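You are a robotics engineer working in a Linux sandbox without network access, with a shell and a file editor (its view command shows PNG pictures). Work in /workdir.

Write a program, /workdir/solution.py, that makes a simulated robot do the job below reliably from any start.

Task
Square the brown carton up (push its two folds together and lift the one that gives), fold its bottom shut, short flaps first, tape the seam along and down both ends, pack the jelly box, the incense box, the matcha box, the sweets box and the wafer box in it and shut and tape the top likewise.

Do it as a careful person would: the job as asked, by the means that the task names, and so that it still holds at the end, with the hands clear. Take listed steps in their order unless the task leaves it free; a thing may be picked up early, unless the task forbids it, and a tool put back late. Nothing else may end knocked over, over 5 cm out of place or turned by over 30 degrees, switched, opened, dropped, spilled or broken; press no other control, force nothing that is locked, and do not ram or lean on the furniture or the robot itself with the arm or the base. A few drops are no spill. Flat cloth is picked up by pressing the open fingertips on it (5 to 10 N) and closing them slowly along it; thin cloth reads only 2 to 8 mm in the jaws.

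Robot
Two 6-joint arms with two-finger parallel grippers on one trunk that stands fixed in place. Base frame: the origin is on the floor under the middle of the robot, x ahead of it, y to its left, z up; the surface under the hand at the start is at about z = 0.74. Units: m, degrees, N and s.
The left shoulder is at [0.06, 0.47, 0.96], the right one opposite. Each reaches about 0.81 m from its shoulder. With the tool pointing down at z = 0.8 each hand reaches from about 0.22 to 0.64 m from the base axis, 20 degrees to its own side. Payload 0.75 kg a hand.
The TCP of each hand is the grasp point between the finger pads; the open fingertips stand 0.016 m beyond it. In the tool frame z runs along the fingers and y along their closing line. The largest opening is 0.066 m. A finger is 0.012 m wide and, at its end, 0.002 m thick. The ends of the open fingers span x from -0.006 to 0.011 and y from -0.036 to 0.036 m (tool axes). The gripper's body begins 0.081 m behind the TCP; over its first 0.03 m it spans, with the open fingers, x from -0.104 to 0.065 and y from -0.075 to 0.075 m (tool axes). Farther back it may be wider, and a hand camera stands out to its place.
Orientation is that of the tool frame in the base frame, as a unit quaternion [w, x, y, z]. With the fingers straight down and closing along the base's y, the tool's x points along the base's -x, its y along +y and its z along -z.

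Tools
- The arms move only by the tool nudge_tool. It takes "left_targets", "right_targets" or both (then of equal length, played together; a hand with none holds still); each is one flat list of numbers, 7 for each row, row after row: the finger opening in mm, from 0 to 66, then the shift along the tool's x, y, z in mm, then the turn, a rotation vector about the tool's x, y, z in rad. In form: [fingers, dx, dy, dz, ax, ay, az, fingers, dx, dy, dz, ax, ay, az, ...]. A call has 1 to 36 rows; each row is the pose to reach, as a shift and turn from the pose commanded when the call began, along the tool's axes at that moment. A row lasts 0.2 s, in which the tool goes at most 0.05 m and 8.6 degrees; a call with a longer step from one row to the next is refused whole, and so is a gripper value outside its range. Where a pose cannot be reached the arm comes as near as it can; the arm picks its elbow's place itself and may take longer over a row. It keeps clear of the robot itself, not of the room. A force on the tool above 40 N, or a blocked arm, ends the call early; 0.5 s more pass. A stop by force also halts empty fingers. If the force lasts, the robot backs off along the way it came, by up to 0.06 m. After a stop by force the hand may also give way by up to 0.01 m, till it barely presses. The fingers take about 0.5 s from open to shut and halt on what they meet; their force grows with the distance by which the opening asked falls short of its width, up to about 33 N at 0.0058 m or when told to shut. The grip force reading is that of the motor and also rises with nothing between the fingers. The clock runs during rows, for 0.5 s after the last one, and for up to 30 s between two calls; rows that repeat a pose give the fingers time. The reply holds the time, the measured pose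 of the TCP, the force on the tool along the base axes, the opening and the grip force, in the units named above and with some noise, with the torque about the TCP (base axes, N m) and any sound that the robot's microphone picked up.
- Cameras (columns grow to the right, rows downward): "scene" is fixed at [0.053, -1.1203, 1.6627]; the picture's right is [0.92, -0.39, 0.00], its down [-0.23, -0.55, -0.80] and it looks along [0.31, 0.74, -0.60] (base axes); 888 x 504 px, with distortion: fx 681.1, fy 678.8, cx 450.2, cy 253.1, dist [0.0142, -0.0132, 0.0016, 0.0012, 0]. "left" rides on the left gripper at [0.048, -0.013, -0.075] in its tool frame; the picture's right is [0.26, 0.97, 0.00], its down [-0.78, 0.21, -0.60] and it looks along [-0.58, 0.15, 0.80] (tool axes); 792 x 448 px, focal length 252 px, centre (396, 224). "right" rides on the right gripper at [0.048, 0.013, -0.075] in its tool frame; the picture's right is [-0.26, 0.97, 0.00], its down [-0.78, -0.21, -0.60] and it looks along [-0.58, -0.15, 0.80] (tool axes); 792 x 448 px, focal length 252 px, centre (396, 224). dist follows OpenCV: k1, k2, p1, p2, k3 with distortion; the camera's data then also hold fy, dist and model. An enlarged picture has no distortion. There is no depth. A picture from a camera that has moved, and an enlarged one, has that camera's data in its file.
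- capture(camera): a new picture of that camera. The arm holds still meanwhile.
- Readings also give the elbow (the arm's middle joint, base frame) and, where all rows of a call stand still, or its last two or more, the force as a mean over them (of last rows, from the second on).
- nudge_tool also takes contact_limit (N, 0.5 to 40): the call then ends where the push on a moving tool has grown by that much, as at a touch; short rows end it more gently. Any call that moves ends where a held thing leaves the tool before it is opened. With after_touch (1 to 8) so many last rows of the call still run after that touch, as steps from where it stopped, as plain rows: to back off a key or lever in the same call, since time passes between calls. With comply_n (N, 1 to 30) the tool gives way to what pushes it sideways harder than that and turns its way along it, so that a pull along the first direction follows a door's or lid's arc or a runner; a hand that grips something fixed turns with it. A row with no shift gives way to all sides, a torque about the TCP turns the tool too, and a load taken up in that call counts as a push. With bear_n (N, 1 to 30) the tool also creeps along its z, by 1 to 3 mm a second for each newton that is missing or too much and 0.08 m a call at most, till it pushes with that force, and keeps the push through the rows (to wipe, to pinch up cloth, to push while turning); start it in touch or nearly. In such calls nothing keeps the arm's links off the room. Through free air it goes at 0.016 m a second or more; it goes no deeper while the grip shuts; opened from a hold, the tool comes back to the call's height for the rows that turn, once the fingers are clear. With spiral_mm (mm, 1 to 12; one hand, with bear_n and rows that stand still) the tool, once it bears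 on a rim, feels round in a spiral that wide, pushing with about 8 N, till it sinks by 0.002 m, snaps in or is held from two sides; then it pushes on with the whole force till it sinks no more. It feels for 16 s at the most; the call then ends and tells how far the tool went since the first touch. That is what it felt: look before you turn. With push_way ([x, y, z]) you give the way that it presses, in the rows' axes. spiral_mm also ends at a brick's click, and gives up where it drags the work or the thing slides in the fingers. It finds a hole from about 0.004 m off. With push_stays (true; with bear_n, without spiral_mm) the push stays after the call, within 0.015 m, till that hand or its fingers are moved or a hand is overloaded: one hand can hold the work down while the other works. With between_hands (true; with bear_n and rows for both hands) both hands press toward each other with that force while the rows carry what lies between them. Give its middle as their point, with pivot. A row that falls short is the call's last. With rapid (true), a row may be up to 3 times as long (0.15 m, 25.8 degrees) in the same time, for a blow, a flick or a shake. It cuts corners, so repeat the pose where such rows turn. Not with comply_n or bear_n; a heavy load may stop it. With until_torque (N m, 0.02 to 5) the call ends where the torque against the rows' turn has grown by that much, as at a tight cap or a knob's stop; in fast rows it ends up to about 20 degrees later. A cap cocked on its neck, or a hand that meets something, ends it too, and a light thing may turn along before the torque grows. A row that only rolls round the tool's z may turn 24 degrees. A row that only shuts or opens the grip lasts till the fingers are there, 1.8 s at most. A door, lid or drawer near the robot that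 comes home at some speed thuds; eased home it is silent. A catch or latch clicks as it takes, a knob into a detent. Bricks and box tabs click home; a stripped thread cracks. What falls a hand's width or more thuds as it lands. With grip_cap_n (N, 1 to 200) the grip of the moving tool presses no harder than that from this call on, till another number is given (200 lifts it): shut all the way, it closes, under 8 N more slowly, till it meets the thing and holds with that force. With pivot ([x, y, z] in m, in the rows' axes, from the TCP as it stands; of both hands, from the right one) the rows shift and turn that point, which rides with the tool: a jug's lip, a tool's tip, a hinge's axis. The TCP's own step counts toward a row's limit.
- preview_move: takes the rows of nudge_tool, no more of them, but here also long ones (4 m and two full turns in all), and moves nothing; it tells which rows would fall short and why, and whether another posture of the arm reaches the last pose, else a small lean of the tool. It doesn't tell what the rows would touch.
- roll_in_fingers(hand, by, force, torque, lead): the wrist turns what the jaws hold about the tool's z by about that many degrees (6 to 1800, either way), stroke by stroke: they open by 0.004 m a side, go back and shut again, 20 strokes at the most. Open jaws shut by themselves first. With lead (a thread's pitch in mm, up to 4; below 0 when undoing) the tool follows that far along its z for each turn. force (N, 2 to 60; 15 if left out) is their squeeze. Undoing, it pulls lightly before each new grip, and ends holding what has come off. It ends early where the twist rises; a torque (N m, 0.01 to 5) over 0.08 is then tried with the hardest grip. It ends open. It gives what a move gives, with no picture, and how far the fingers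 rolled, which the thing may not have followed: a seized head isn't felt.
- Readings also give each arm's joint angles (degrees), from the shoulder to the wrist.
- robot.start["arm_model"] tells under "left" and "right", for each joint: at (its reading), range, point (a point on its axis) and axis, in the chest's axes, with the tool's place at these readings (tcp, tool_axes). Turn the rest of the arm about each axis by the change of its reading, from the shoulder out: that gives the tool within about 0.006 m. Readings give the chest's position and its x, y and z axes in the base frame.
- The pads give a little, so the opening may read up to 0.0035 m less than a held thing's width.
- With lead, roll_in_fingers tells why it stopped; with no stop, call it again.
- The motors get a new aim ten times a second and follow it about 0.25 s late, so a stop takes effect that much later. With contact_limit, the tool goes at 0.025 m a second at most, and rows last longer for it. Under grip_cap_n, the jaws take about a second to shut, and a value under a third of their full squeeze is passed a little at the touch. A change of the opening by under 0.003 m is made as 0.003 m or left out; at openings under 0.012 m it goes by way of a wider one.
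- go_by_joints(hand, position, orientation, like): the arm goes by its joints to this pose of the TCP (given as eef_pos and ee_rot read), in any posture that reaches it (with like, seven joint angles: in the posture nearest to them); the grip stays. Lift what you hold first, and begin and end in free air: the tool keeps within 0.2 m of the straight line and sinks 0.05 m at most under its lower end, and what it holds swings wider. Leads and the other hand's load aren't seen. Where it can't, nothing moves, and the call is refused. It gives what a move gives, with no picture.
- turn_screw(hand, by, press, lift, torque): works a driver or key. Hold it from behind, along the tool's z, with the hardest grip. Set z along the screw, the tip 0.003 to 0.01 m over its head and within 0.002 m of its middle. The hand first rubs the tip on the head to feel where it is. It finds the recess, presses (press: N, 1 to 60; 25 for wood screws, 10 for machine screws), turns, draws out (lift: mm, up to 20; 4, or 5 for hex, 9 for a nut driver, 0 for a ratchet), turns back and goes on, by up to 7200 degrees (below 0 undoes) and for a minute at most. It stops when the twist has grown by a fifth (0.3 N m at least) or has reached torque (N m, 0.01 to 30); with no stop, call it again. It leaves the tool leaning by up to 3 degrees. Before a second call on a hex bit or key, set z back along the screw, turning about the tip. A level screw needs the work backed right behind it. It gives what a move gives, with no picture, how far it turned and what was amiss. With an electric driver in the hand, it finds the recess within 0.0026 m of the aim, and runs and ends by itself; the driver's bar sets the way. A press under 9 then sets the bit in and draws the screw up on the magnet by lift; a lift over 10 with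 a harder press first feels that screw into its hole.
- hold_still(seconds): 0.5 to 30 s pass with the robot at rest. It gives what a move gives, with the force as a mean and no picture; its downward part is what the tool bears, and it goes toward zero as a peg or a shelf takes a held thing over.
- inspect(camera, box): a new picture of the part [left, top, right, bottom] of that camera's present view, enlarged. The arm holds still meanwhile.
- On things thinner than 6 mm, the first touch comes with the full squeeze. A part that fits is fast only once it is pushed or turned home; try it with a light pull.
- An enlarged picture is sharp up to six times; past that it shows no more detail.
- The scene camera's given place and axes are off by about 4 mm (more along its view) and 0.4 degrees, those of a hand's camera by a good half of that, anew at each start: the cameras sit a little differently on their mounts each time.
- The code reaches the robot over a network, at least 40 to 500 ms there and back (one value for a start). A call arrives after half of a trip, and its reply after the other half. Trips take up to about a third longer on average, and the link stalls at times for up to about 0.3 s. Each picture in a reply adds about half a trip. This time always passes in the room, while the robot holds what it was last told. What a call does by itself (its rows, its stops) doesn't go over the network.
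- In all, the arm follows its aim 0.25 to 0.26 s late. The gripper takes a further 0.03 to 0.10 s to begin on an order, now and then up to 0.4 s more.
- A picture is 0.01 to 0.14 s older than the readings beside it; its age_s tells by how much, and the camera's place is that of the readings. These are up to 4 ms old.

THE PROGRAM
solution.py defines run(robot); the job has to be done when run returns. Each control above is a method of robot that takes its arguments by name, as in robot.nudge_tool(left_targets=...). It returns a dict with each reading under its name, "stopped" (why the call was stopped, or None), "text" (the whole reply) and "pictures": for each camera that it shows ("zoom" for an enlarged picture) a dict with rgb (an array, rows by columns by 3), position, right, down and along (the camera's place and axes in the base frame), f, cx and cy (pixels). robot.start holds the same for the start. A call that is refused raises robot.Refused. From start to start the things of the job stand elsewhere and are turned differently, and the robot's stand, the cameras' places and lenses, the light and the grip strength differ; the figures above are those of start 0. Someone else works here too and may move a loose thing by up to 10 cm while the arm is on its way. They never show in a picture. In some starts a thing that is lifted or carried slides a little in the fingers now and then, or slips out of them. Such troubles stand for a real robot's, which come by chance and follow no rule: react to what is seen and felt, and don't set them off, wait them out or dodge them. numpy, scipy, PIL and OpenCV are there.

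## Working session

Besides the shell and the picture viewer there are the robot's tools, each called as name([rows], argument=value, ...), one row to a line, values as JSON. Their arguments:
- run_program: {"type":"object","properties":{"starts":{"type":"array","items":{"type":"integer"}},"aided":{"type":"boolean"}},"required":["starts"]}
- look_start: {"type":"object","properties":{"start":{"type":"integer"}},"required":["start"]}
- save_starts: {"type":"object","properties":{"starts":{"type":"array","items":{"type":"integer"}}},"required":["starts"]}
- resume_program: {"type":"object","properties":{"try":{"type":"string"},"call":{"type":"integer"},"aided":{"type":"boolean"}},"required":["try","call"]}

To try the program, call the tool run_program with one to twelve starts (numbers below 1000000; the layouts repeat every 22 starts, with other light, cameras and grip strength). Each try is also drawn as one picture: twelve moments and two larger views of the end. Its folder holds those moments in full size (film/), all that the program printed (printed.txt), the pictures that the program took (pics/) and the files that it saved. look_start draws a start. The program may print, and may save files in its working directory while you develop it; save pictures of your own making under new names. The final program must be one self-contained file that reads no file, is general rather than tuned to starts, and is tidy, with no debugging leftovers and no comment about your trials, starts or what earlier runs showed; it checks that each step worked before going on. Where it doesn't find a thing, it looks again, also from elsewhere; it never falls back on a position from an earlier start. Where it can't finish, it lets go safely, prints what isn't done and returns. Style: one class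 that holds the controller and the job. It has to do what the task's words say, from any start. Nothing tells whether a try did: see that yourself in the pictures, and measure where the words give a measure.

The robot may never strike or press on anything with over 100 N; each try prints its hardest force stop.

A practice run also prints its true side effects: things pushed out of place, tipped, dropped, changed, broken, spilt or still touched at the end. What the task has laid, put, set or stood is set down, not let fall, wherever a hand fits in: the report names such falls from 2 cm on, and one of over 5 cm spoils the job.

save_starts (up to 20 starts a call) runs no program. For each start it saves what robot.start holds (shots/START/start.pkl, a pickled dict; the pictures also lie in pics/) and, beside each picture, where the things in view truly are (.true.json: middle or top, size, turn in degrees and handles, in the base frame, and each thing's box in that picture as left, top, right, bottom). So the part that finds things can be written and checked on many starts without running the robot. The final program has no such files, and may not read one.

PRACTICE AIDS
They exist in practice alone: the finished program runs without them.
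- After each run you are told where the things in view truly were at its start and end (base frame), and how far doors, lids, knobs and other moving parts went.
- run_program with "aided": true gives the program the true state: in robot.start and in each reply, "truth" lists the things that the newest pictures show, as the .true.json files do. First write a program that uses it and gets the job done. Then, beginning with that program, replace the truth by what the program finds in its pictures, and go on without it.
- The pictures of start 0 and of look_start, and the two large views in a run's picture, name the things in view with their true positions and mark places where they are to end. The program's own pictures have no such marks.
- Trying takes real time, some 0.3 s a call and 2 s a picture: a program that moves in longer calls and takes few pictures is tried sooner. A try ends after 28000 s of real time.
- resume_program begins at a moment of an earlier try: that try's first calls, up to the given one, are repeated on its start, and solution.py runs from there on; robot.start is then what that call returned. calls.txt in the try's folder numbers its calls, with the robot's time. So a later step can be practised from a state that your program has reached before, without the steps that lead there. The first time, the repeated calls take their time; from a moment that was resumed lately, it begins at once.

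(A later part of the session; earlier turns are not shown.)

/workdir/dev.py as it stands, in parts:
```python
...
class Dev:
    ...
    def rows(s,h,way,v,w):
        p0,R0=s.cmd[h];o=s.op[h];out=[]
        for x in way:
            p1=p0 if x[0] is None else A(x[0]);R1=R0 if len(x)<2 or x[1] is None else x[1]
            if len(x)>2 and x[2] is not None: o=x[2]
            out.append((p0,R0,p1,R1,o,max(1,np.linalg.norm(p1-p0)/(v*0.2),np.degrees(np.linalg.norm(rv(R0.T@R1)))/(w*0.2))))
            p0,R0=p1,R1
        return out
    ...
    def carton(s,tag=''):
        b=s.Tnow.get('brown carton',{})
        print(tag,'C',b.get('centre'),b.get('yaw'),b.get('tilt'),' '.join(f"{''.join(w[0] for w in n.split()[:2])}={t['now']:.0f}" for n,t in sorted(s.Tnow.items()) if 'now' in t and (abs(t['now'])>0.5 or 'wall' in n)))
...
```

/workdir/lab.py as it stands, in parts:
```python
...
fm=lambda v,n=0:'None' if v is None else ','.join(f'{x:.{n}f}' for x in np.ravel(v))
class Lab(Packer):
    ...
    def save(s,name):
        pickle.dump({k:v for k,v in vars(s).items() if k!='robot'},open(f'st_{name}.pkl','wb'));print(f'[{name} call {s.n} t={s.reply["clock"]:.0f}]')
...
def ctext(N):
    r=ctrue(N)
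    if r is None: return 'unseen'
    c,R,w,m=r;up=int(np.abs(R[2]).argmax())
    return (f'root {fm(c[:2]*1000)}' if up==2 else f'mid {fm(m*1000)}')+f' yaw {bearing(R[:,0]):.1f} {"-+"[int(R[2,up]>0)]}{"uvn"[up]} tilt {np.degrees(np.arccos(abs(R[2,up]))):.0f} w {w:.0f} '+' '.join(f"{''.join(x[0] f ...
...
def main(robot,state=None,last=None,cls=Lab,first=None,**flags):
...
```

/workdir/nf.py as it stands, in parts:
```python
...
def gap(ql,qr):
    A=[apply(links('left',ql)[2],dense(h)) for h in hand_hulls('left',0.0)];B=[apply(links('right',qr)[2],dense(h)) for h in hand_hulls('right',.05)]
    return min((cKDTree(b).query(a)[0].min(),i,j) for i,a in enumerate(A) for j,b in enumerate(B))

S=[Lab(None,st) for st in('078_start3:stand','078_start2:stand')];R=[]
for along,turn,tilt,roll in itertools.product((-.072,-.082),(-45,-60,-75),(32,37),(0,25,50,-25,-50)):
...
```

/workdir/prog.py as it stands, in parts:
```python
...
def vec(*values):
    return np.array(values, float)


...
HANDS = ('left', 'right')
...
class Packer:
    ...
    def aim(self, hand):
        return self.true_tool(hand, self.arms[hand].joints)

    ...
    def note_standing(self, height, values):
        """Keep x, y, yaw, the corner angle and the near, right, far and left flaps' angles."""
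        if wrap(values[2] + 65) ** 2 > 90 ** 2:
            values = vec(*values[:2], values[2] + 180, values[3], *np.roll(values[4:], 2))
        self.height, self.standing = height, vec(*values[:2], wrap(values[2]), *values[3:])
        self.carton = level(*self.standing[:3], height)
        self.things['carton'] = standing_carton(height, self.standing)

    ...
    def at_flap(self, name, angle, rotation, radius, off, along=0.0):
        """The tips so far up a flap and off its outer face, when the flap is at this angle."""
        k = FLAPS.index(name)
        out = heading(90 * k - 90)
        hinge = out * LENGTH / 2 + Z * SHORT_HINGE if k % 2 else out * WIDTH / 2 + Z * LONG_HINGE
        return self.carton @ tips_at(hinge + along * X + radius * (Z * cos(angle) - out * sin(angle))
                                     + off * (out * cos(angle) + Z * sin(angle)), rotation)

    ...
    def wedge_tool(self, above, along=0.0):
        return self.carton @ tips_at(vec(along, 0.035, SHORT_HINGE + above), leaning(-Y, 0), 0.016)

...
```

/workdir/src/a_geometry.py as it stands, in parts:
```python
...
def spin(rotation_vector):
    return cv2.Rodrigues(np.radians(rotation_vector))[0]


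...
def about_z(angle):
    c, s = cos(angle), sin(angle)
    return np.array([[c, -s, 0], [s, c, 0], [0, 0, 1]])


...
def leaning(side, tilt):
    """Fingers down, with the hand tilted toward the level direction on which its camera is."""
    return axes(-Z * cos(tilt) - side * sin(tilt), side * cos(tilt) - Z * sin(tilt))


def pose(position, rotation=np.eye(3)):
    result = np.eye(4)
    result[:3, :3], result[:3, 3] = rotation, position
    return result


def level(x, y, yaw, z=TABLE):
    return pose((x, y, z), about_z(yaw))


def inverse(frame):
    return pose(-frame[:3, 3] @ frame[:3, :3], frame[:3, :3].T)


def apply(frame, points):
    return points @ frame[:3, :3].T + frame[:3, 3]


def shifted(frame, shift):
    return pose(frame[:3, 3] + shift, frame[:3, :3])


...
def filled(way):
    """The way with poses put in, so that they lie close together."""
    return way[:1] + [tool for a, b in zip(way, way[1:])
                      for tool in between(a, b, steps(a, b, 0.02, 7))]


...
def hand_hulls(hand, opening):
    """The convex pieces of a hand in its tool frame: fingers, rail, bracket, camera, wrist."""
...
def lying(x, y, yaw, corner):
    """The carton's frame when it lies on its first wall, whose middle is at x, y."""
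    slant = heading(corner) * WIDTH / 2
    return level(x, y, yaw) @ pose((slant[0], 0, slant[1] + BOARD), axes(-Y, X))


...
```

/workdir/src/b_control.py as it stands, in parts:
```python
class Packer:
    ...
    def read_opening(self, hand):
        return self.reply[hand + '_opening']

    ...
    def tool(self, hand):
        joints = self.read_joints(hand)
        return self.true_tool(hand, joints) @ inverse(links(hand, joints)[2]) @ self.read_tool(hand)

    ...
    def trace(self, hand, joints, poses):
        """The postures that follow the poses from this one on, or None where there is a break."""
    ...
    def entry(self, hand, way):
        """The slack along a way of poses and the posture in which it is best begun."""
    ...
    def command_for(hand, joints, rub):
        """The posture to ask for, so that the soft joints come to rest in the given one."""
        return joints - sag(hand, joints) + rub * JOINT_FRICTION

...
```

```bash
cd /workdir; for k in 3 4; do echo "== $k"; cut -c1-190 runs/087_start$k/log.txt | grep -v "shift_box"; done
```

```text
== 3
#46 calibrate 408.0,-320.0,-57.9,2.0 | root 408,-318 yaw -57.4 +n tilt 0 w 2 
[cal call 46 t=140]
#52 find_gun at 325,-742,6 true 327,-741,769,6.0 tilt 0
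#72 find_boxes j:3,-3,-1 i:2,-3,-1 m:2,-0,-1 s:-1,-4,-0 w:3,-5,0
[found call 72 t=227]
   !94 stopped in row 7 (left hand): the held thing left the tool; the commanded pose is now the measured one
     q 48,44,65,-3,73,-80 F5,-4,1
Trouble: a move was cut short: stopped in row 7 (left hand): the held thing left the tool; the commanded pose is now the measured one
#113 find_boxes j:5,-1,-1 i:-0,-0,-0 m:3,1,-0 s:-1,-4,-1 w:3,-5,-0
#166 find_boxes i:3,0,-0
[parked call 205 t=541]
#211 see_lying 390,-161,-80,2 | root 388,-157 yaw -79.6 +n tilt 0 w 2 
#216 see_lying 410,-151,-90,2 | root 408,-148 yaw -89.4 +n tilt 0 w 2 
#246 calibrate 410.6,-150.2,-89.9,2.0 | root 408,-148 yaw -89.4 +n tilt 0 w 2 
   !253 stopped in row 18 (right hand): the force on the tool passed its limit at 40 N (the readings are from after the stop); the commanded pose is now the measured one
     q 4,10,117,24,52,-104 F4,0,4
Trouble: a move was cut short: stopped in row 18 (right hand): the force on the tool passed its limit at 40 N (the readings are from after the stop); the commanded pose is now the measured o
#261 see_lying 417,-125,-89,2 | root 415,-123 yaw -88.7 +n tilt 0 w 2 
#266 see_lying 412,-147,-90,2 | root 409,-144 yaw -89.3 +n tilt 0 w 2 
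#279 see_lying 413,-116,-90,2 | root 409,-114 yaw -89.7 +n tilt 0 w 2 
#284 see_lying 409,-145,-90,2 | root 406,-143 yaw -89.3 +n tilt 0 w 2 
#298 see_lying 410,-126,-90,2 | root 406,-125 yaw -89.2 +n tilt 0 w 2 
#303 see_lying 410,-147,-90,2 | root 407,-144 yaw -89.3 +n tilt 0 w 2 
#317 see_lying 410,-111,-90,2 | root 406,-109 yaw -89.3 +n tilt 0 w 2 
#322 see_lying 410,-145,-90,2 | root 407,-143 yaw -89.5 +n tilt 0 w 2 
#335 see_lying 411,-119,-90,2 | root 407,-117 yaw -89.7 +n tilt 0 w 2 
Trouble: the carton does not stay square
Not done: squaring the carton up, folding the bottom shut, taping the bottom, turning the carton over, packing the boxes, folding the top shut, taping the top
== 4
#47 calibrate 396.3,-303.9,-75.5,2.0 | root 395,-304 yaw -75.6 +n tilt 0 w 2 
[cal call 47 t=163]
#52 find_gun at 425,-637,10 true 423,-638,769,10.0 tilt 0
#61 find_boxes j:1,1,-0 i:-1,-4,-0 m:-1,-2,-1 s:-0,-1,0 w:-1,-4,1
[found call 61 t=224]
#121 rake_box matcha r pull -157,-30 now 484,-99,-68 err 2,-0,-1
   !132 stopped in row 8 (left hand): the held thing left the tool; the commanded pose is now the measured one
     q 55,44,78,43,14,-47 F-1,2,1
Trouble: a move was cut short: stopped in row 8 (left hand): the held thing left the tool; the commanded pose is now the measured one
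#144 find_boxes j:0,-5,0 i:-1,-5,-0 m:0,-1,-0 s:1,-4,1 w:-1,-0,0
[parked call 157 t=467]
#163 see_lying 416,-155,-89,2 | root 415,-156 yaw -89.1 +n tilt 0 w 2 
#192 calibrate 415.8,-155.9,-89.1,2.0 | root 415,-156 yaw -89.1 +n tilt 0 w 2 
   !199 stopped in row 18 (right hand): the force on the tool passed its limit at 40 N (the readings are from after the stop); the commanded pose is now the measured one
     q 2,13,113,26,55,-102 F4,-0,3
Trouble: a move was cut short: stopped in row 18 (right hand): the force on the tool passed its limit at 40 N (the readings are from after the stop); the commanded pose is now the measured o
#207 see_lying 425,-131,-89,2 | root 424,-131 yaw -89.3 +n tilt 0 w 2 
#212 see_lying 413,-148,-90,2 | root 411,-149 yaw -89.7 +n tilt 0 w 2 
#225 see_lying 412,-119,-90,2 | root 411,-119 yaw -90.0 +n tilt 0 w 2 
#230 see_lying 411,-145,-90,2 | root 410,-145 yaw -89.8 +n tilt 0 w 2 
#244 see_lying 411,-125,-90,2 | root 410,-125 yaw -89.9 +n tilt 0 w 2 
#249 see_lying 410,-146,-90,2 | root 409,-146 yaw -89.6 +n tilt 0 w 2 
#263 see_lying 410,-111,-90,2 | root 408,-111 yaw -89.5 +n tilt 0 w 2 
#268 see_lying 410,-146,-90,2 | root 408,-146 yaw -89.5 +n tilt 0 w 2 
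#281 see_lying 410,-121,-90,2 | root 408,-121 yaw -89.7 +n tilt 0 w 2 
Trouble: the carton does not stay square
Not done: squaring the carton up, folding the bottom shut, taping the bottom, turning the carton over, packing the boxes, folding the top shut, taping the top
```

```bash
cd /workdir && cat src/f_square.py
```

```text
    # ------------------------------------------------------------ squaring the carton up

    def note_lying(self, values):
        self.lying = values
        self.things['carton'] = lying_carton(values)

    def carton_views(self, hands, target, pitch=50, reach=0.38, spread=0.7):
        return [self.look(hand, target, 42 * SIDE[hand], pitch, reach, spread) for hand in hands]

    def see_lying(self, hands, corners):
        """Find the lying carton again, and how far it is open."""
        others = self.obstacles('carton')
        for reach, spread in (((0.05, 0.05, 20), 0.7), ((0.15, 0.15, 60), 2.0)):
            views = self.carton_views(hands, lying(*self.lying)[:3, 3], 58, 0.4, spread)
            options = []
            for corner in corners:
                _, guess = search(lying_carton, vec(*self.lying[:3], corner), reach, (0.012, 0.012, 5),
                                  views, others)
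                options.append(search(lying_carton, guess, (0.012, 0.012, 5), (0.004, 0.004, 1.6),
                                      views, others))
            score, guess = max(options, key=lambda option: option[0])
            found = fit(lying_carton, guess, (0.008, 0.008, 3, 8 if guess[3] > FLAT else 0.01), views,
                        others, (0.012, 0.008, 0.005, 0.003, 0.002))
            if score > 0.25 * len(views) and found.share > 0.5:
                return self.note_lying(found.values)
        raise RuntimeError('the lying carton was not found')

    def drag_flat(self, goal, press):
        """Slide the flat carton toward x, y, yaw under the open fingers of the right hand.

        It only turns while it slides, so small circles lengthen the way where that is needed.
        """
        spot = vec(0.085, 0, 2 * BOARD)
        start, end = (apply(level(*values[:3]), spot) for values in (self.lying, goal))
        turn = wrap(goal[2] - self.lying[2])
        loops = max(0, math.ceil((abs(turn) * 0.007 - norm(end - start)) / 0.09))
        points = list(np.linspace(start, end, 6))
        points += [end + 0.015 * (heading(angle) - X) for angle in range(45, 360 * loops + 1, 45)]
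        lengths = np.cumsum([0] + [norm(b - a) + 1e-4 for a, b in zip(points, points[1:])])
        ways = []
        for facing in range(0, 360, 45):
            way = [tips_at(point - press * Z, leaning(heading(facing + turn * length / lengths[-1]), 0),
                           0.016) for point, length in zip(points, lengths)]
            ways.append([shifted(way[0], 0.06 * Z), *way, shifted(way[-1], 0.06 * Z)])
        way = max(ways, key=lambda way: min(self.entry('right', way[:7] + way[-2:])[0], 10)
                  + way[1][0, 0] + way[-1][0, 0])
        self.enter({'right': way}, WIDE)
        self.move('right', way[1], speed=0.06)
        self.move('right', *way[2:], speed=0.08)
        self.note_lying(vec(*goal, FLAT))

    @staticmethod
    def anchor_way(flat):
        """The left hand's way to where its shut fingers stand on the table behind the near fold."""
        frame = level(*flat[:3])
        tool = frame @ tips_at(vec(-0.12, 0, 0.002), axes(X * sin(48) - Z * cos(48), -Y), 0.016)
        return [shifted(tool, frame[:3, :3] @ by) for by in (vec(-0.05, 0, 0.1), vec(-0.008, 0, 0.015))] + [tool]

    @staticmethod
    def pusher(flat, corner, ahead, above=0.0):
        """The right hand with its tips at the far fold, or so far ahead, at this corner angle."""
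        tips = vec(0.1135 + WIDTH * cos(corner) - ahead, 0, 0.0074 + 0.144 * sin(corner) + above)
        return level(*flat[:3]) @ tips_at(tips, leaning(X, 25), 0.016)

    def bring_flat(self):
        """Slide the flat carton to a place at which both hands get at its folds."""
        goals = [vec(x, y, yaw) for x in (0.41, 0.43, 0.395) for yaw in (-90, -80, -100)
                 for y in (-0.15, -0.135, -0.122)]
        rooms = [self.room_at_fold(goal) for goal in goals]
        goal = goals[int(np.argmax(np.minimum(rooms, 0.02)))]
        press = 0.003
        for _ in range(8):
            miss = self.lying[:3] - goal
            if norm(miss[:2]) < 0.01 and abs(wrap(miss[2])) < 4:
                return
            before = self.lying
            try:
                self.drag_flat(goal - (0.02 if abs(wrap(miss[2])) > 35 else 0) * X, press)
            except RuntimeError as trouble:
                self.recover(trouble)
                press -= 0.004
            self.see_lying(['right'], [FLAT])
            if norm(((self.lying - before) * (1, 1, 0.002, 0))) < 0.3 * norm(miss * (1, 1, 0.002)):
                press += 0.002
        raise RuntimeError('the flat carton does not slide')

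    def room_at_fold(self, flat):
        tool = self.pusher(flat, 0, -0.017)
        return distance(apply(tool, np.concatenate(hand_hulls('right', WIDE))), self.obstacles('carton'))

    def open_flat(self, firmness, farthest):
        """Push the folds together, lift the one that gives and bend it past square to its stop."""
        flat, corner = self.lying, max(self.lying[3] - FLAT, 0)
        anchor, near = self.anchor_way(flat), self.pusher(flat, corner, -0.015)
        lift = [self.pusher(flat, angle, firmness) for angle in (corner, 5, 10, 20, 30, 45, 60, 75, 86)
                if angle >= corner]
        bend = [self.pusher(flat, angle, np.interp(angle, (115, 130, 165), (0.018, 0.015, -0.002)), -0.002)
                for angle in (100, 115, 130, farthest)]
        bend += [self.pusher(flat, angle, -0.002, -0.002) for angle in (135, 120)]
        away = [self.pusher(flat, 110, -0.002, 0.05), self.pusher(flat, 90, -0.05, 0.09)]
        push = [shifted(near, 0.1 * Z), shifted(near, 0.015 * Z), near]
        self.enter({'left': anchor}, 0)
        self.enter({'right': push + lift + bend + away}, WIDE)
        self.follow({'left': anchor[1:2], 'right': push[1:2]})
        self.follow({'left': anchor[2:], 'right': push[2:]}, speed=0.03, hold=1)
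        self.move('right', lift[0], speed=0.03)
        self.move('right', *lift[1:], speed=0.05)
        self.move('left', shifted(anchor[2], 0.02 * Z - 0.05 * heading(flat[2])),
                  shifted(anchor[0], 0.1 * Z - 0.06 * heading(flat[2])))
        self.note_lying(vec(*flat[:3], 90))
        with contextlib.suppress(RuntimeError):
            self.move('right', *bend[:4], speed=0.05, hold=20)
        self.move('right', *bend[4:], *away, speed=0.08)

    def square_up(self):
        for firmness, farthest in ((0.023, 145), (0.028, 152), (0.02, 158), (0.032, 165), (0.025, 150)):
            if abs(self.lying[3] - 90) < 9:
                return
            try:
                if self.lying[3] < 10:
                    self.bring_flat()
                    if len(self.flats) < 2:
                        self.calibrate(self.lying, 5)
                self.open_flat(firmness, farthest)
            except RuntimeError as trouble:
                self.recover(trouble)
            self.see_lying(HANDS, CORNERS)
        if abs(self.lying[3] - 90) >= 9:
            raise TimeoutError('the carton does not stay square')

    def stand_way(self):
        """The right hand's way that pinches the lying tube's upper wall and stands it on the bench."""
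        start, ways = lying(*self.lying), []
        pinch = heading(self.lying[3]) * WIDTH / 2 + vec(0, BOARD / 2, LONG_HINGE)
        for turn, side in itertools.product((180, -180), (X, -X)):
            grips = [pose(pinch + back * Z, axes(-Z * cos(dip) - Y * sin(dip), side))
                     for dip, back in ((28, 0.108), (28, 0.05), (25, 0.005), (3, 0))]
            goal = BENCH[ON_FLAPS] + (-0.01, 0, turn)
            frames = [shifted(start, 0.03 * Z)]
            frames += [pose((0.41, -0.15, 0.9), about_y(pitch) @ axes(-X, -Y)) for pitch in range(0, 90, 15)]
            frames += [level(*place, 0.9) for place in np.linspace((0.41, -0.15, -90), goal, 7)]
            frames += [level(*goal, ON_FLAPS - 0.001), level(*goal, ON_FLAPS + 0.1)]
            ways.append([start @ grip for grip in grips] + [frame @ grips[-1] for frame in frames])
        return max(ways, key=lambda way: self.entry('right', way)[0])

    def pinch_card(self, *hands):
        for hand in hands:
            self.arms[hand].opening = 0
        self.play({hand: [self.arms[hand].joints] * 4 for hand in hands})
        if not all(0.001 < self.read_opening(hand) < 0.008 for hand in hands):
            raise RuntimeError('the carton is not in the fingers')

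    def stand_up(self):
        """Stand the lying tube up, its bottom upward."""
        way = self.stand_way()
        self.go_home('left')
        self.enter({'right': way}, WIDE)
        self.move('right', *way[1:4], speed=0.08)
        self.pinch_card('right')
        self.move('right', *way[4:-2], speed=0.09)
        self.move('right', way[-2], speed=0.05)
        self.grip('right', 0.03)
        self.move('right', way[-1])
        self.note_standing(ON_FLAPS, vec(*BENCH[ON_FLAPS], 90, 0, 0, 0, 0))

    def set_up_carton(self):
        """Square the carton up and stand it up, from wherever it gets to."""
        for _ in range(4):
            self.square_up()
            before = self.lying
            try:
                self.stand_up()
                return self.see_standing()
            except RuntimeError as trouble:
                self.recover(trouble)
            try:
                self.note_lying(before)
                self.see_lying(HANDS, CORNERS)
            except RuntimeError:
                self.note_standing(ON_FLAPS, vec(0.39, -0.1, -90, 90, 0, 0, 0, 0))
                return self.see_standing()
        raise TimeoutError('the carton could not be stood up')
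```

```bash
cd /workdir && sed -n '247,256p' runs/087_start3/calls.txt | cut -c1-220; for k in 9 13; do echo "== $k"; cut -c1-170 runs/087_start$k/log.txt | sed -n '/parked/,$p' | head -48; done
```

```text
247 705.4 s nudge_tool
248 713.4 s nudge_tool
249 719.9 s nudge_tool
250 721.5 s nudge_tool
251 723.0 s nudge_tool
252 725.1 s nudge_tool
253 729.3 s nudge_tool
254 730.8 s nudge_tool
255 732.1 s nudge_tool
256 733.9 s nudge_tool
== 9
[parked call 187 t=488]
#193 see_lying 410,-164,-83,2 | root 402,-166 yaw -82.9 +n tilt 0 w 2 
#198 see_lying 411,-152,-90,2 | root 404,-153 yaw -90.3 +n tilt 0 w 2 
#226 calibrate 409.9,-151.6,-90.1,2.0 | root 404,-153 yaw -90.3 +n tilt 0 w 2 
#239 see_lying 416,-116,-91,86 | root 410,-125 yaw -91.0 +n tilt 0 w 89 
#252 true 350,-36,-89,88,-1,0,0,-0 err 6,-0,0,0,2,0,-1,-0 score 469  
[stand call 252 t=731]
#262 true 350,-38,-88,88,-1,78,0,76 err 6,1,0,1,1,-0,-1,2 score 431  
#274 wedge_short_flaps mid 350,-36,866 yaw 93.0 -v tilt 0 w 88 lb=94 rb=92
   low score 54
#290 true 333,34,-151,88,1,77,1,75 err 6,-1,0,-0,-1,2,0,1 score 413  
Trouble: the way from [0.337 0.036 0.941] is out of reach for the left hand
#296 true 333,34,-151,88,1,77,1,75 err 5,-0,0,0,-0,1,-1,0 score 433  
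Trouble: the way from [0.337 0.037 0.942] is out of reach for the left hand
#302 true 333,34,-151,88,1,77,1,75 err 5,-1,0,0,-1,1,-2,1 score 422  
Trouble: the way from [0.337 0.036 0.941] is out of reach for the left hand
#308 true 333,34,-151,88,1,77,1,75 err 5,-1,0,0,-1,1,-1,1 score 482  
Trouble: the way from [0.337 0.036 0.941] is out of reach for the left hand
#314 true 333,34,-151,88,1,77,1,75 err 5,-1,0,-0,-1,1,-2,1 score 470  
Trouble: could not stand the carton square
Not done: folding the bottom shut, taping the bottom, turning the carton over, packing the boxes, folding the top shut, taping the top
== 13
[parked call 200 t=519]
#206 see_lying 412,-153,-90,2 | root 406,-148 yaw -89.4 +n tilt 0 w 2 
#233 calibrate 411.4,-153.1,-89.9,2.0 | root 406,-148 yaw -89.4 +n tilt 0 w 2 
#246 see_lying 417,-122,-91,89 | root 412,-117 yaw -90.1 +n tilt 0 w 89 
#259 true 350,-34,-90,88,-0,0,0,-0 err 7,-4,-0,0,1,1,0,1 score 519  
[stand call 259 t=744]
#269 true 349,-35,-89,88,0,68,0,78 err 7,-6,-0,0,0,1,-0,1 score 420  
#283 wedge_short_flaps mid 348,-37,868 yaw 92.4 -v tilt 1 w 88 lb=91 rb=101
   low score -92
   low score 65
Trouble: the standing carton was not found
[shut call 301 t=870]
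   !306 stopped in row 20 (left hand): the arm was blocked (hand on something outside); the commanded pose is now the measured one
     q 47,30,103,111,21,-122 F0,-2,-1 10,30,106,-119,-69,49 F7,0,-0
Trouble: a move was cut short: stopped in row 20 (left hand): the arm was blocked (hand on something outside); the commanded pose is now the measured one
   low score 68
   low score 31
Trouble: the standing carton was not found
   low score -43
   low score 40
Trouble: the standing carton was not found
   !335 stopped in row 3 (right hand): the force on the tool passed its limit at 40 N (the readings are from after the stop); the commanded pose is now the measured one
     q 27,46,72,53,83,-111 F-3,0,-7 52,-2,152,-6,-30,7 F2,1,-3
Trouble: a move was cut short: stopped in row 3 (right hand): the force on the tool passed its limit at 40 N (the readings are from after the stop); the commanded pose is
#344 true 283,-57,-88,87,-1,68,-1,77 err 5,-5,-1,-1,-5,2,2,3 score 324  
Trouble: there is no free way for the right arm
#353 true 283,-57,-88,87,-1,68,-1,77 err 5,-4,-1,0,-4,2,3,3 score 310  
#363 true 383,-136,-38,87,-2,68,-1,76 err 4,-6,-1,0,0,1,-1,1 score 432  
#373 see_held_gun H -18,-7,-31 th 36.5 a 0.9 o 21.7 est -17,0,-33 36.5
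#377 see_held_gun H -21,7,-30 th 36.4 a 0.6 o 21.7 est -18,0,-32 36.3
#379 roll_tape start 
#380 roll_tape first end 
#384 roll_tape seam 
#385 roll_tape second end 
#386 roll_tape finish 
#389 see_held_gun H -19,5,-33 th 36.1 a 0.8 o 21.7 est -17,0,-32 36.6
#396 put_gun_back at 523,-574,-2 true 521,-569,769,-2.0 tilt 0
#400 true 357,-31,-48,87,-4,66,-2,78 err 7,-4,-0,0,-1,1,-0,3 score 368  
Trouble: the way from [ 0.361 -0.041  0.931] is out of reach for the left hand
#406 true 357,-31,-48,87,-4,66,-2,78 err 6,-4,-0,-0,1,0,-0,-1 score 439  
Trouble: the way from [ 0.359 -0.04   0.939] is out of reach for the left hand
#412 true 357,-31,-48,87,-4,66,-2,78 err 6,-5,-0,-0,-1,0,-0,-0 score 393  
Trouble: the way from [ 0.36  -0.04   0.938] is out of reach for the left hand
#418 true 357,-31,-48,87,-4,66,-2,78 err 6,-5,-0,-0,1,1,-1,-0 score 439  
Trouble: the way from [ 0.359 -0.04   0.938] is out of reach for the left hand
#424 true 357,-31,-48,87,-4,66,-2,78 err 6,-5,-0,-1,1,0,-1,-0 score 403  
Trouble: could not stand the carton square
Not done: taping the bottom, turning the carton over, packing the boxes, folding the top shut, taping the top
```

```bash
cd /workdir && cat >> lab.py <<'EOF'

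class Step(Lab):
    "splits moves into short calls and prints the truth after each"
    on=0;chunk=3
    def tipc(s,h):
        F=level(*s.lying[:3]) if s.carton is None else s.carton
        return f"{h[0]} tip {fm(apply(inverse(F)@s.tool(h),.016*Z)*1000)} lag {fm((s.aim(h)-s.tool(h))[:3,3]@F[:3,:3]*1000)} o{s.read_opening(h)*1000:.0f}"
    def send(s,begin,rows,options):
        if not s.on: return super().send(begin,rows,options)
        n=super().send(begin,rows[:s.chunk],options);F=level(*s.lying[:3]) if s.carton is None else s.carton
        print(f' {s.n}',*[f"{h[0]} tip {fm(apply(inverse(F)@s.tool(h),.016*Z)*1000)} F {fm(vec(*s.reply[h+'_ft_force'])@F[:3,:3])} o{s.read_opening(h)*1000:.0f}" for h in HANDS],'|',ctext(s.now));return n
EOF
cat > solution.py <<'EOF'
import sys;sys.path.insert(0,'/workdir')
from lab import *
class T(Step):
    def wedge_short_flaps(s): super().wedge_short_flaps();s.save('wedged');s.on=1
    def fold_flaps(s):
        super().fold_flaps()
        if s.on: raise SystemExit
def run(robot):
    try: main(robot,'087_start9:stand',cls=T)
    except SystemExit: pass
EOF
```

```text
(no output)
```

resume_program(try="087_start9", call=252, aided=true)

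```text
start 9: the program ran to its end; ended at 832 s after 51 calls; force stops 0; side effects: gift carton is still touched; gift carton back is still touched; gift carton front bottom is still touched; gift carton does not stay where it was left; picture: runs/088_start9/film.png
truly, at the start (base frame, m): brown carton middle [0.46, -0.246, 0.742], turned -61.0 degrees; jelly box middle [0.475, 0.129, 0.756], turned -37.0 degrees; brown carton inside top [0.421, -0.268, 0.818], turned -61.0 degrees; incense box middle [0.437, -0.024, 0.754], turned 25.0 degrees; matcha box middle [0.622, -0.152, 0.759], turned 122.0 degrees; sweets box middle [0.339, 0.096, 0.756], turned 9.0 degrees; wafer box middle [0.628, 0.107, 0.758], turned -67.0 degrees; brown carton left bottom flap middle [0.369, -0.257, 0.748], turned to 0.0 degrees (shut 90.0, open 0.0); brown carton front bottom flap middle [0.383, -0.289, 0.742], turned to 0.0 degrees (shut 90.0, open 0.0); brown carton left wall middle [0.443, -0.216, 0.748], turned to 2.0 degrees (shut 90.0, open 0.0); brown carton left top flap middle [0.518, -0.175, 0.748], turned to 0.0 degrees (shut 90.0, open 0.0); brown carton front top flap middle [0.538, -0.203, 0.742], turned to 0.0 degrees (shut 90.0, open 0.0); brown carton back bottom flap middle [0.455, -0.42, 0.751], turned to 0.0 degrees (shut 90.0, open 0.0); brown carton back wall middle [0.533, -0.378, 0.751], turned to 178.0 degrees (shut 90.0, open 0.0); brown carton right bottom flap middle [0.476, -0.449, 0.744], turned to -0.0 degrees (shut 90.0, open 0.0); brown carton right wall middle [0.55, -0.408, 0.744], turned to 2.0 degrees (shut 90.0, open 0.0)
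truly, at the end (base frame, m): brown carton middle [0.394, -0.091, 0.923], turned 40.0 degrees; jelly box middle [0.359, 0.21, 0.756], turned 90.0 degrees; brown carton inside top [0.339, -0.037, 0.968], turned 40.0 degrees; incense box middle [0.498, 0.211, 0.754], turned 90.0 degrees; matcha box middle [0.429, 0.207, 0.759], turned -91.0 degrees; sweets box middle [0.292, 0.211, 0.756], turned 90.0 degrees; wafer box middle [0.565, 0.209, 0.758], turned -90.0 degrees; brown carton front bottom flap middle [0.382, -0.101, 1.011], turned to 1.4 degrees (shut 90.0, open 0.0); brown carton back bottom flap middle [0.281, 0.012, 1.011], turned to 1.4 degrees (shut 90.0, open 0.0); brown carton back wall middle [0.292, 0.024, 0.924], turned to 87.8 degrees (shut 90.0, open 0.0); brown carton right bottom flap middle [0.393, 0.006, 0.992], turned to 76.0 degrees (shut 90.0, open 0.0); brown carton right wall middle [0.428, 0.037, 0.943], turned to 92.2 degrees (shut 90.0, open 0.0); brown carton left bottom flap middle [0.278, -0.086, 0.964], turned to 77.6 degrees (shut 90.0, open 0.0); brown carton back top flap middle [0.306, 0.031, 0.836], turned to 7.1 degrees (shut 90.0, open 0.0); brown carton front top flap middle [0.406, -0.08, 0.836], turned to 0.8 degrees (shut 90.0, open 0.0); brown carton left wall middle [0.258, -0.104, 0.903], turned to 92.2 degrees (shut 90.0, open 0.0)
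truly, parts that move: brown carton left bottom flap turns from 90 (shut) to 0 (open) degrees: 0 at the start, 0 to 132.2 on the way, 77.6 at the end; brown carton front bottom flap turns from 90 (shut) to 0 (open) degrees: 0 at the start, -0.4 to 12.2 on the way, 1.4 at the end; brown carton left wall turns from 90 (shut) to 0 (open) degrees: 2 at the start, 2 to 135 on the way, 92.2 at the end; brown carton left top flap turns from 90 (shut) to 0 (open) degrees: 0 at the start, 0 to 0 on the way, 0 at the end; brown carton front top flap turns from 90 (shut) to 0 (open) degrees: 0 at the start, 0 to 2.3 on the way, 0.8 at the end; brown carton back bottom flap turns from 90 (shut) to 0 (open) degrees: 0 at the start, -1 to 12.9 on the way, 1.4 at the end; brown carton back wall turns from 90 (shut) to 0 (open) degrees: 178 at the start, 45 to 178 on the way, 87.8 at the end; brown carton right bottom flap turns from 90 (shut) to 0 (open) degrees: -0 at the start, -0 to 130.2 on the way, 76 at the end
```

```bash
cd /workdir && cut -c1-170 runs/088_start9/log.txt | head -16
```

```text
#262 true 351,-38,-88,88,-1,78,0,76 err 6,0,0,1,1,0,-1,2 score 423  
#274 wedge_short_flaps mid 351,-37,866 yaw 93.0 -v tilt 0 w 89 lb=95 rb=93
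[wedged call 274 t=791]
 275 l tip -77,-77,106 F -11,-8,-2 o0 r tip 1,35,31 F 10,-7,0 o61 | mid 351,-39,867 yaw 92.6 -v tilt 0 w 89 bb=3 lb=97 rb=96
 276 l tip -75,-61,104 F -12,-10,0 o0 r tip 4,39,30 F 9,-4,-0 o61 | mid 354,-39,870 yaw 89.2 -v tilt 3 w 87 bb=9 lb=99 rb=97
 277 l tip -71,-45,90 F -8,-14,4 o0 r tip 9,46,31 F 9,1,-0 o61 | mid 362,-40,873 yaw 84.2 -v tilt 5 w 87 bb=13 lb=100 rb=98
 278 l tip -78,-24,66 F 2,-0,6 o0 r tip 3,39,31 F 6,-4,0 o66 | mid 376,-33,866 yaw 62.1 -v tilt 0 w 87 lb=98 rb=96
 279 l tip -74,-22,49 F 0,-5,11 o0 r tip 5,40,29 F 2,4,1 o60 | mid 379,-35,866 yaw 60.9 -v tilt 0 w 87 lb=96 rb=94
 280 l tip -77,-17,43 F 1,-1,4 o0 r tip 1,35,29 F 1,1,2 o30 | mid 381,-35,866 yaw 59.2 -v tilt 0 w 88 lb=78 rb=83
 281 l tip -78,-16,43 F 0,-1,5 o0 r tip -0,35,95 F 16,-14,-6 o30 | mid 381,-35,866 yaw 59.1 -v tilt 0 w 88 lb=78 rb=83
 282 l tip -78,-17,43 F 1,-0,4 o0 r tip 64,35,98 F -14,12,3 o30 | mid 381,-35,866 yaw 59.1 -v tilt 0 w 88 lb=78 rb=83
 283 l tip -78,-17,42 F -0,-1,3 o0 r tip 128,36,105 F -10,12,2 o30 | mid 384,-42,866 yaw 63.0 -v tilt 0 w 88 lb=78 rb=82
 284 l tip -79,-17,42 F 0,-1,4 o0 r tip 149,36,105 F -10,12,3 o30 | mid 384,-42,866 yaw 63.0 -v tilt 0 w 88 lb=78 rb=82
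 285 l tip -79,-17,42 F -1,-1,3 o0 r tip 149,43,108 F 7,-11,-4 o0 | mid 384,-42,866 yaw 63.3 -v tilt 0 w 88 lb=78 rb=80
 286 l tip -79,-17,41 F -1,-1,2 o0 r tip 151,53,109 F 6,-11,-3 o0 | mid 384,-42,866 yaw 63.3 -v tilt 0 w 88 lb=78 rb=80
 287 l tip -79,-17,41 F -1,-1,2 o0 r tip 151,64,112 F 6,-12,-5 o0 | mid 384,-42,866 yaw 63.3 -v tilt 0 w 88 lb=78 rb=80
```

```bash
cd /workdir; cat > nf2.py <<'EOF'
exec(open('nf.py').read().split("S=[Lab")[0].replace("hand_hulls('left',0.0)","hand_hulls('left',OP)"))
def way(s,lean,flip,th0,along=-.087,last=-12):
    def rot(a): return spin(-a*X)@leaning(-X,lean)@about_z(flip)
    held=[s.at_flap('near',a,rot(a),.058,BOARD/2,along) for a in np.linspace(th0,50,4)]
    press=[s.at_flap('near',a,rot(t),.058,.006,along) for a,t in((50,25),(62,0),(80,last),(105,last))]
    press=[shifted(p,s.carton[:3,:3]@spin(-t*X)@Y*.017) for p,t in zip(press,(25,0,last,last))]
    return [held[0]@pose(-.07*Z)]+held,press
s=Lab(None,'078_start3:stand')
for height,th0 in((ON_FLAPS,0),(UPRIGHT,-30),(UPRIGHT,-10)):
  s.note_standing(height,vec(*BENCH[height],90,0,70,0,70));qr=s.entry('right',[s.wedge_tool(-.02)])[1];o=[]
  for lean,flip in itertools.product((30,38,45,55,65),(0,)):
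    a,b=way(s,lean,flip,th0);e,q=s.entry('left',a+b)
    if q is None: o.append(f'{lean}/{flip}:-');continue
    g=[]
    for OP,n in((0,len(a)),(.034,len(a)),(.034,len(a)+1),(.034,len(a)+2),(.034,len(a)+4)):
        ql=s.trace('left',q,filled((a+b)[:n]))[-1];g.append(gap(s.command_for('left',ql,0),s.command_for('right',qr,0))[0]*1000)
    o.append(f'{lean}/{flip}:e{e:.0f} g{fm(g)}')
  print(*o,sep='  ')
EOF
python3 nf2.py; sed -n '/^def match_standing/,$p' src/a_vision.py
```

```text
30/0:e31 g4,4,3,5,5  38/0:e29 g18,22,18,12,18  45/0:e28 g24,29,23,16,26  55/0:e34 g32,37,29,21,31  65/0:e30 g39,40,28,19,30
30/0:e16 g2,2,2,3,2  38/0:e4 g15,19,14,8,13  45/0:e3 g18,20,21,15,24  55/0:e12 g28,29,27,23,34  65/0:e12 g36,38,28,22,34
30/0:e22 g2,2,2,3,2  38/0:e21 g15,19,14,8,13  45/0:e22 g21,26,20,12,21  55/0:e24 g28,29,27,23,34  65/0:e22 g36,38,28,22,34
def match_standing(height, expected, reach, views, others):
    """The score and the values of the standing carton, which is within reach of the expected."""
    model, values = functools.partial(standing_carton, height), expected.copy()

    def score(shape, rest):
        return sum(line_scores(view, shape, rest, np.eye(4)[None], 0)[0] for view in views)

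    def support(k, angle):
        shape = model(np.r_[values[:k], angle, values[k + 1:]])
        if k == 3:
            return score(shape, others) - 0.5 * abs(angle - expected[k])
        return score([shape.pop(k)], shape + others) + 9 * math.exp(-((angle - expected[k]) / 12) ** 2)

    for step in ((0.008, 0.008, 4), (0.004, 0.004, 2)):
        values = search(model, values, reach, step, views, others, line_scores)[1]
        values = search(model, values, step, (0.002, 0.002, 1), views, others, line_scores)[1]
        values[3] = max(range(70, 111, 2), key=functools.partial(support, 3))
        taped, reach = has_tape(views, level(*values[:3], height)), step
        for k in (4, 6, 5, 7):
            covered = taped or k % 2 and max(values[4], values[6]) >= FOLDED
            values[k] = 88 if covered else max(range(-46, 97, 2), key=functools.partial(support, k))
    values = fit(model, values, (0.003, 0.003, 1.5, 2) + (0.5 if taped else 3,) * 4, views, others,
                 (0.004, 0.003, 0.002)).values
    return score(model(values), others), values
```

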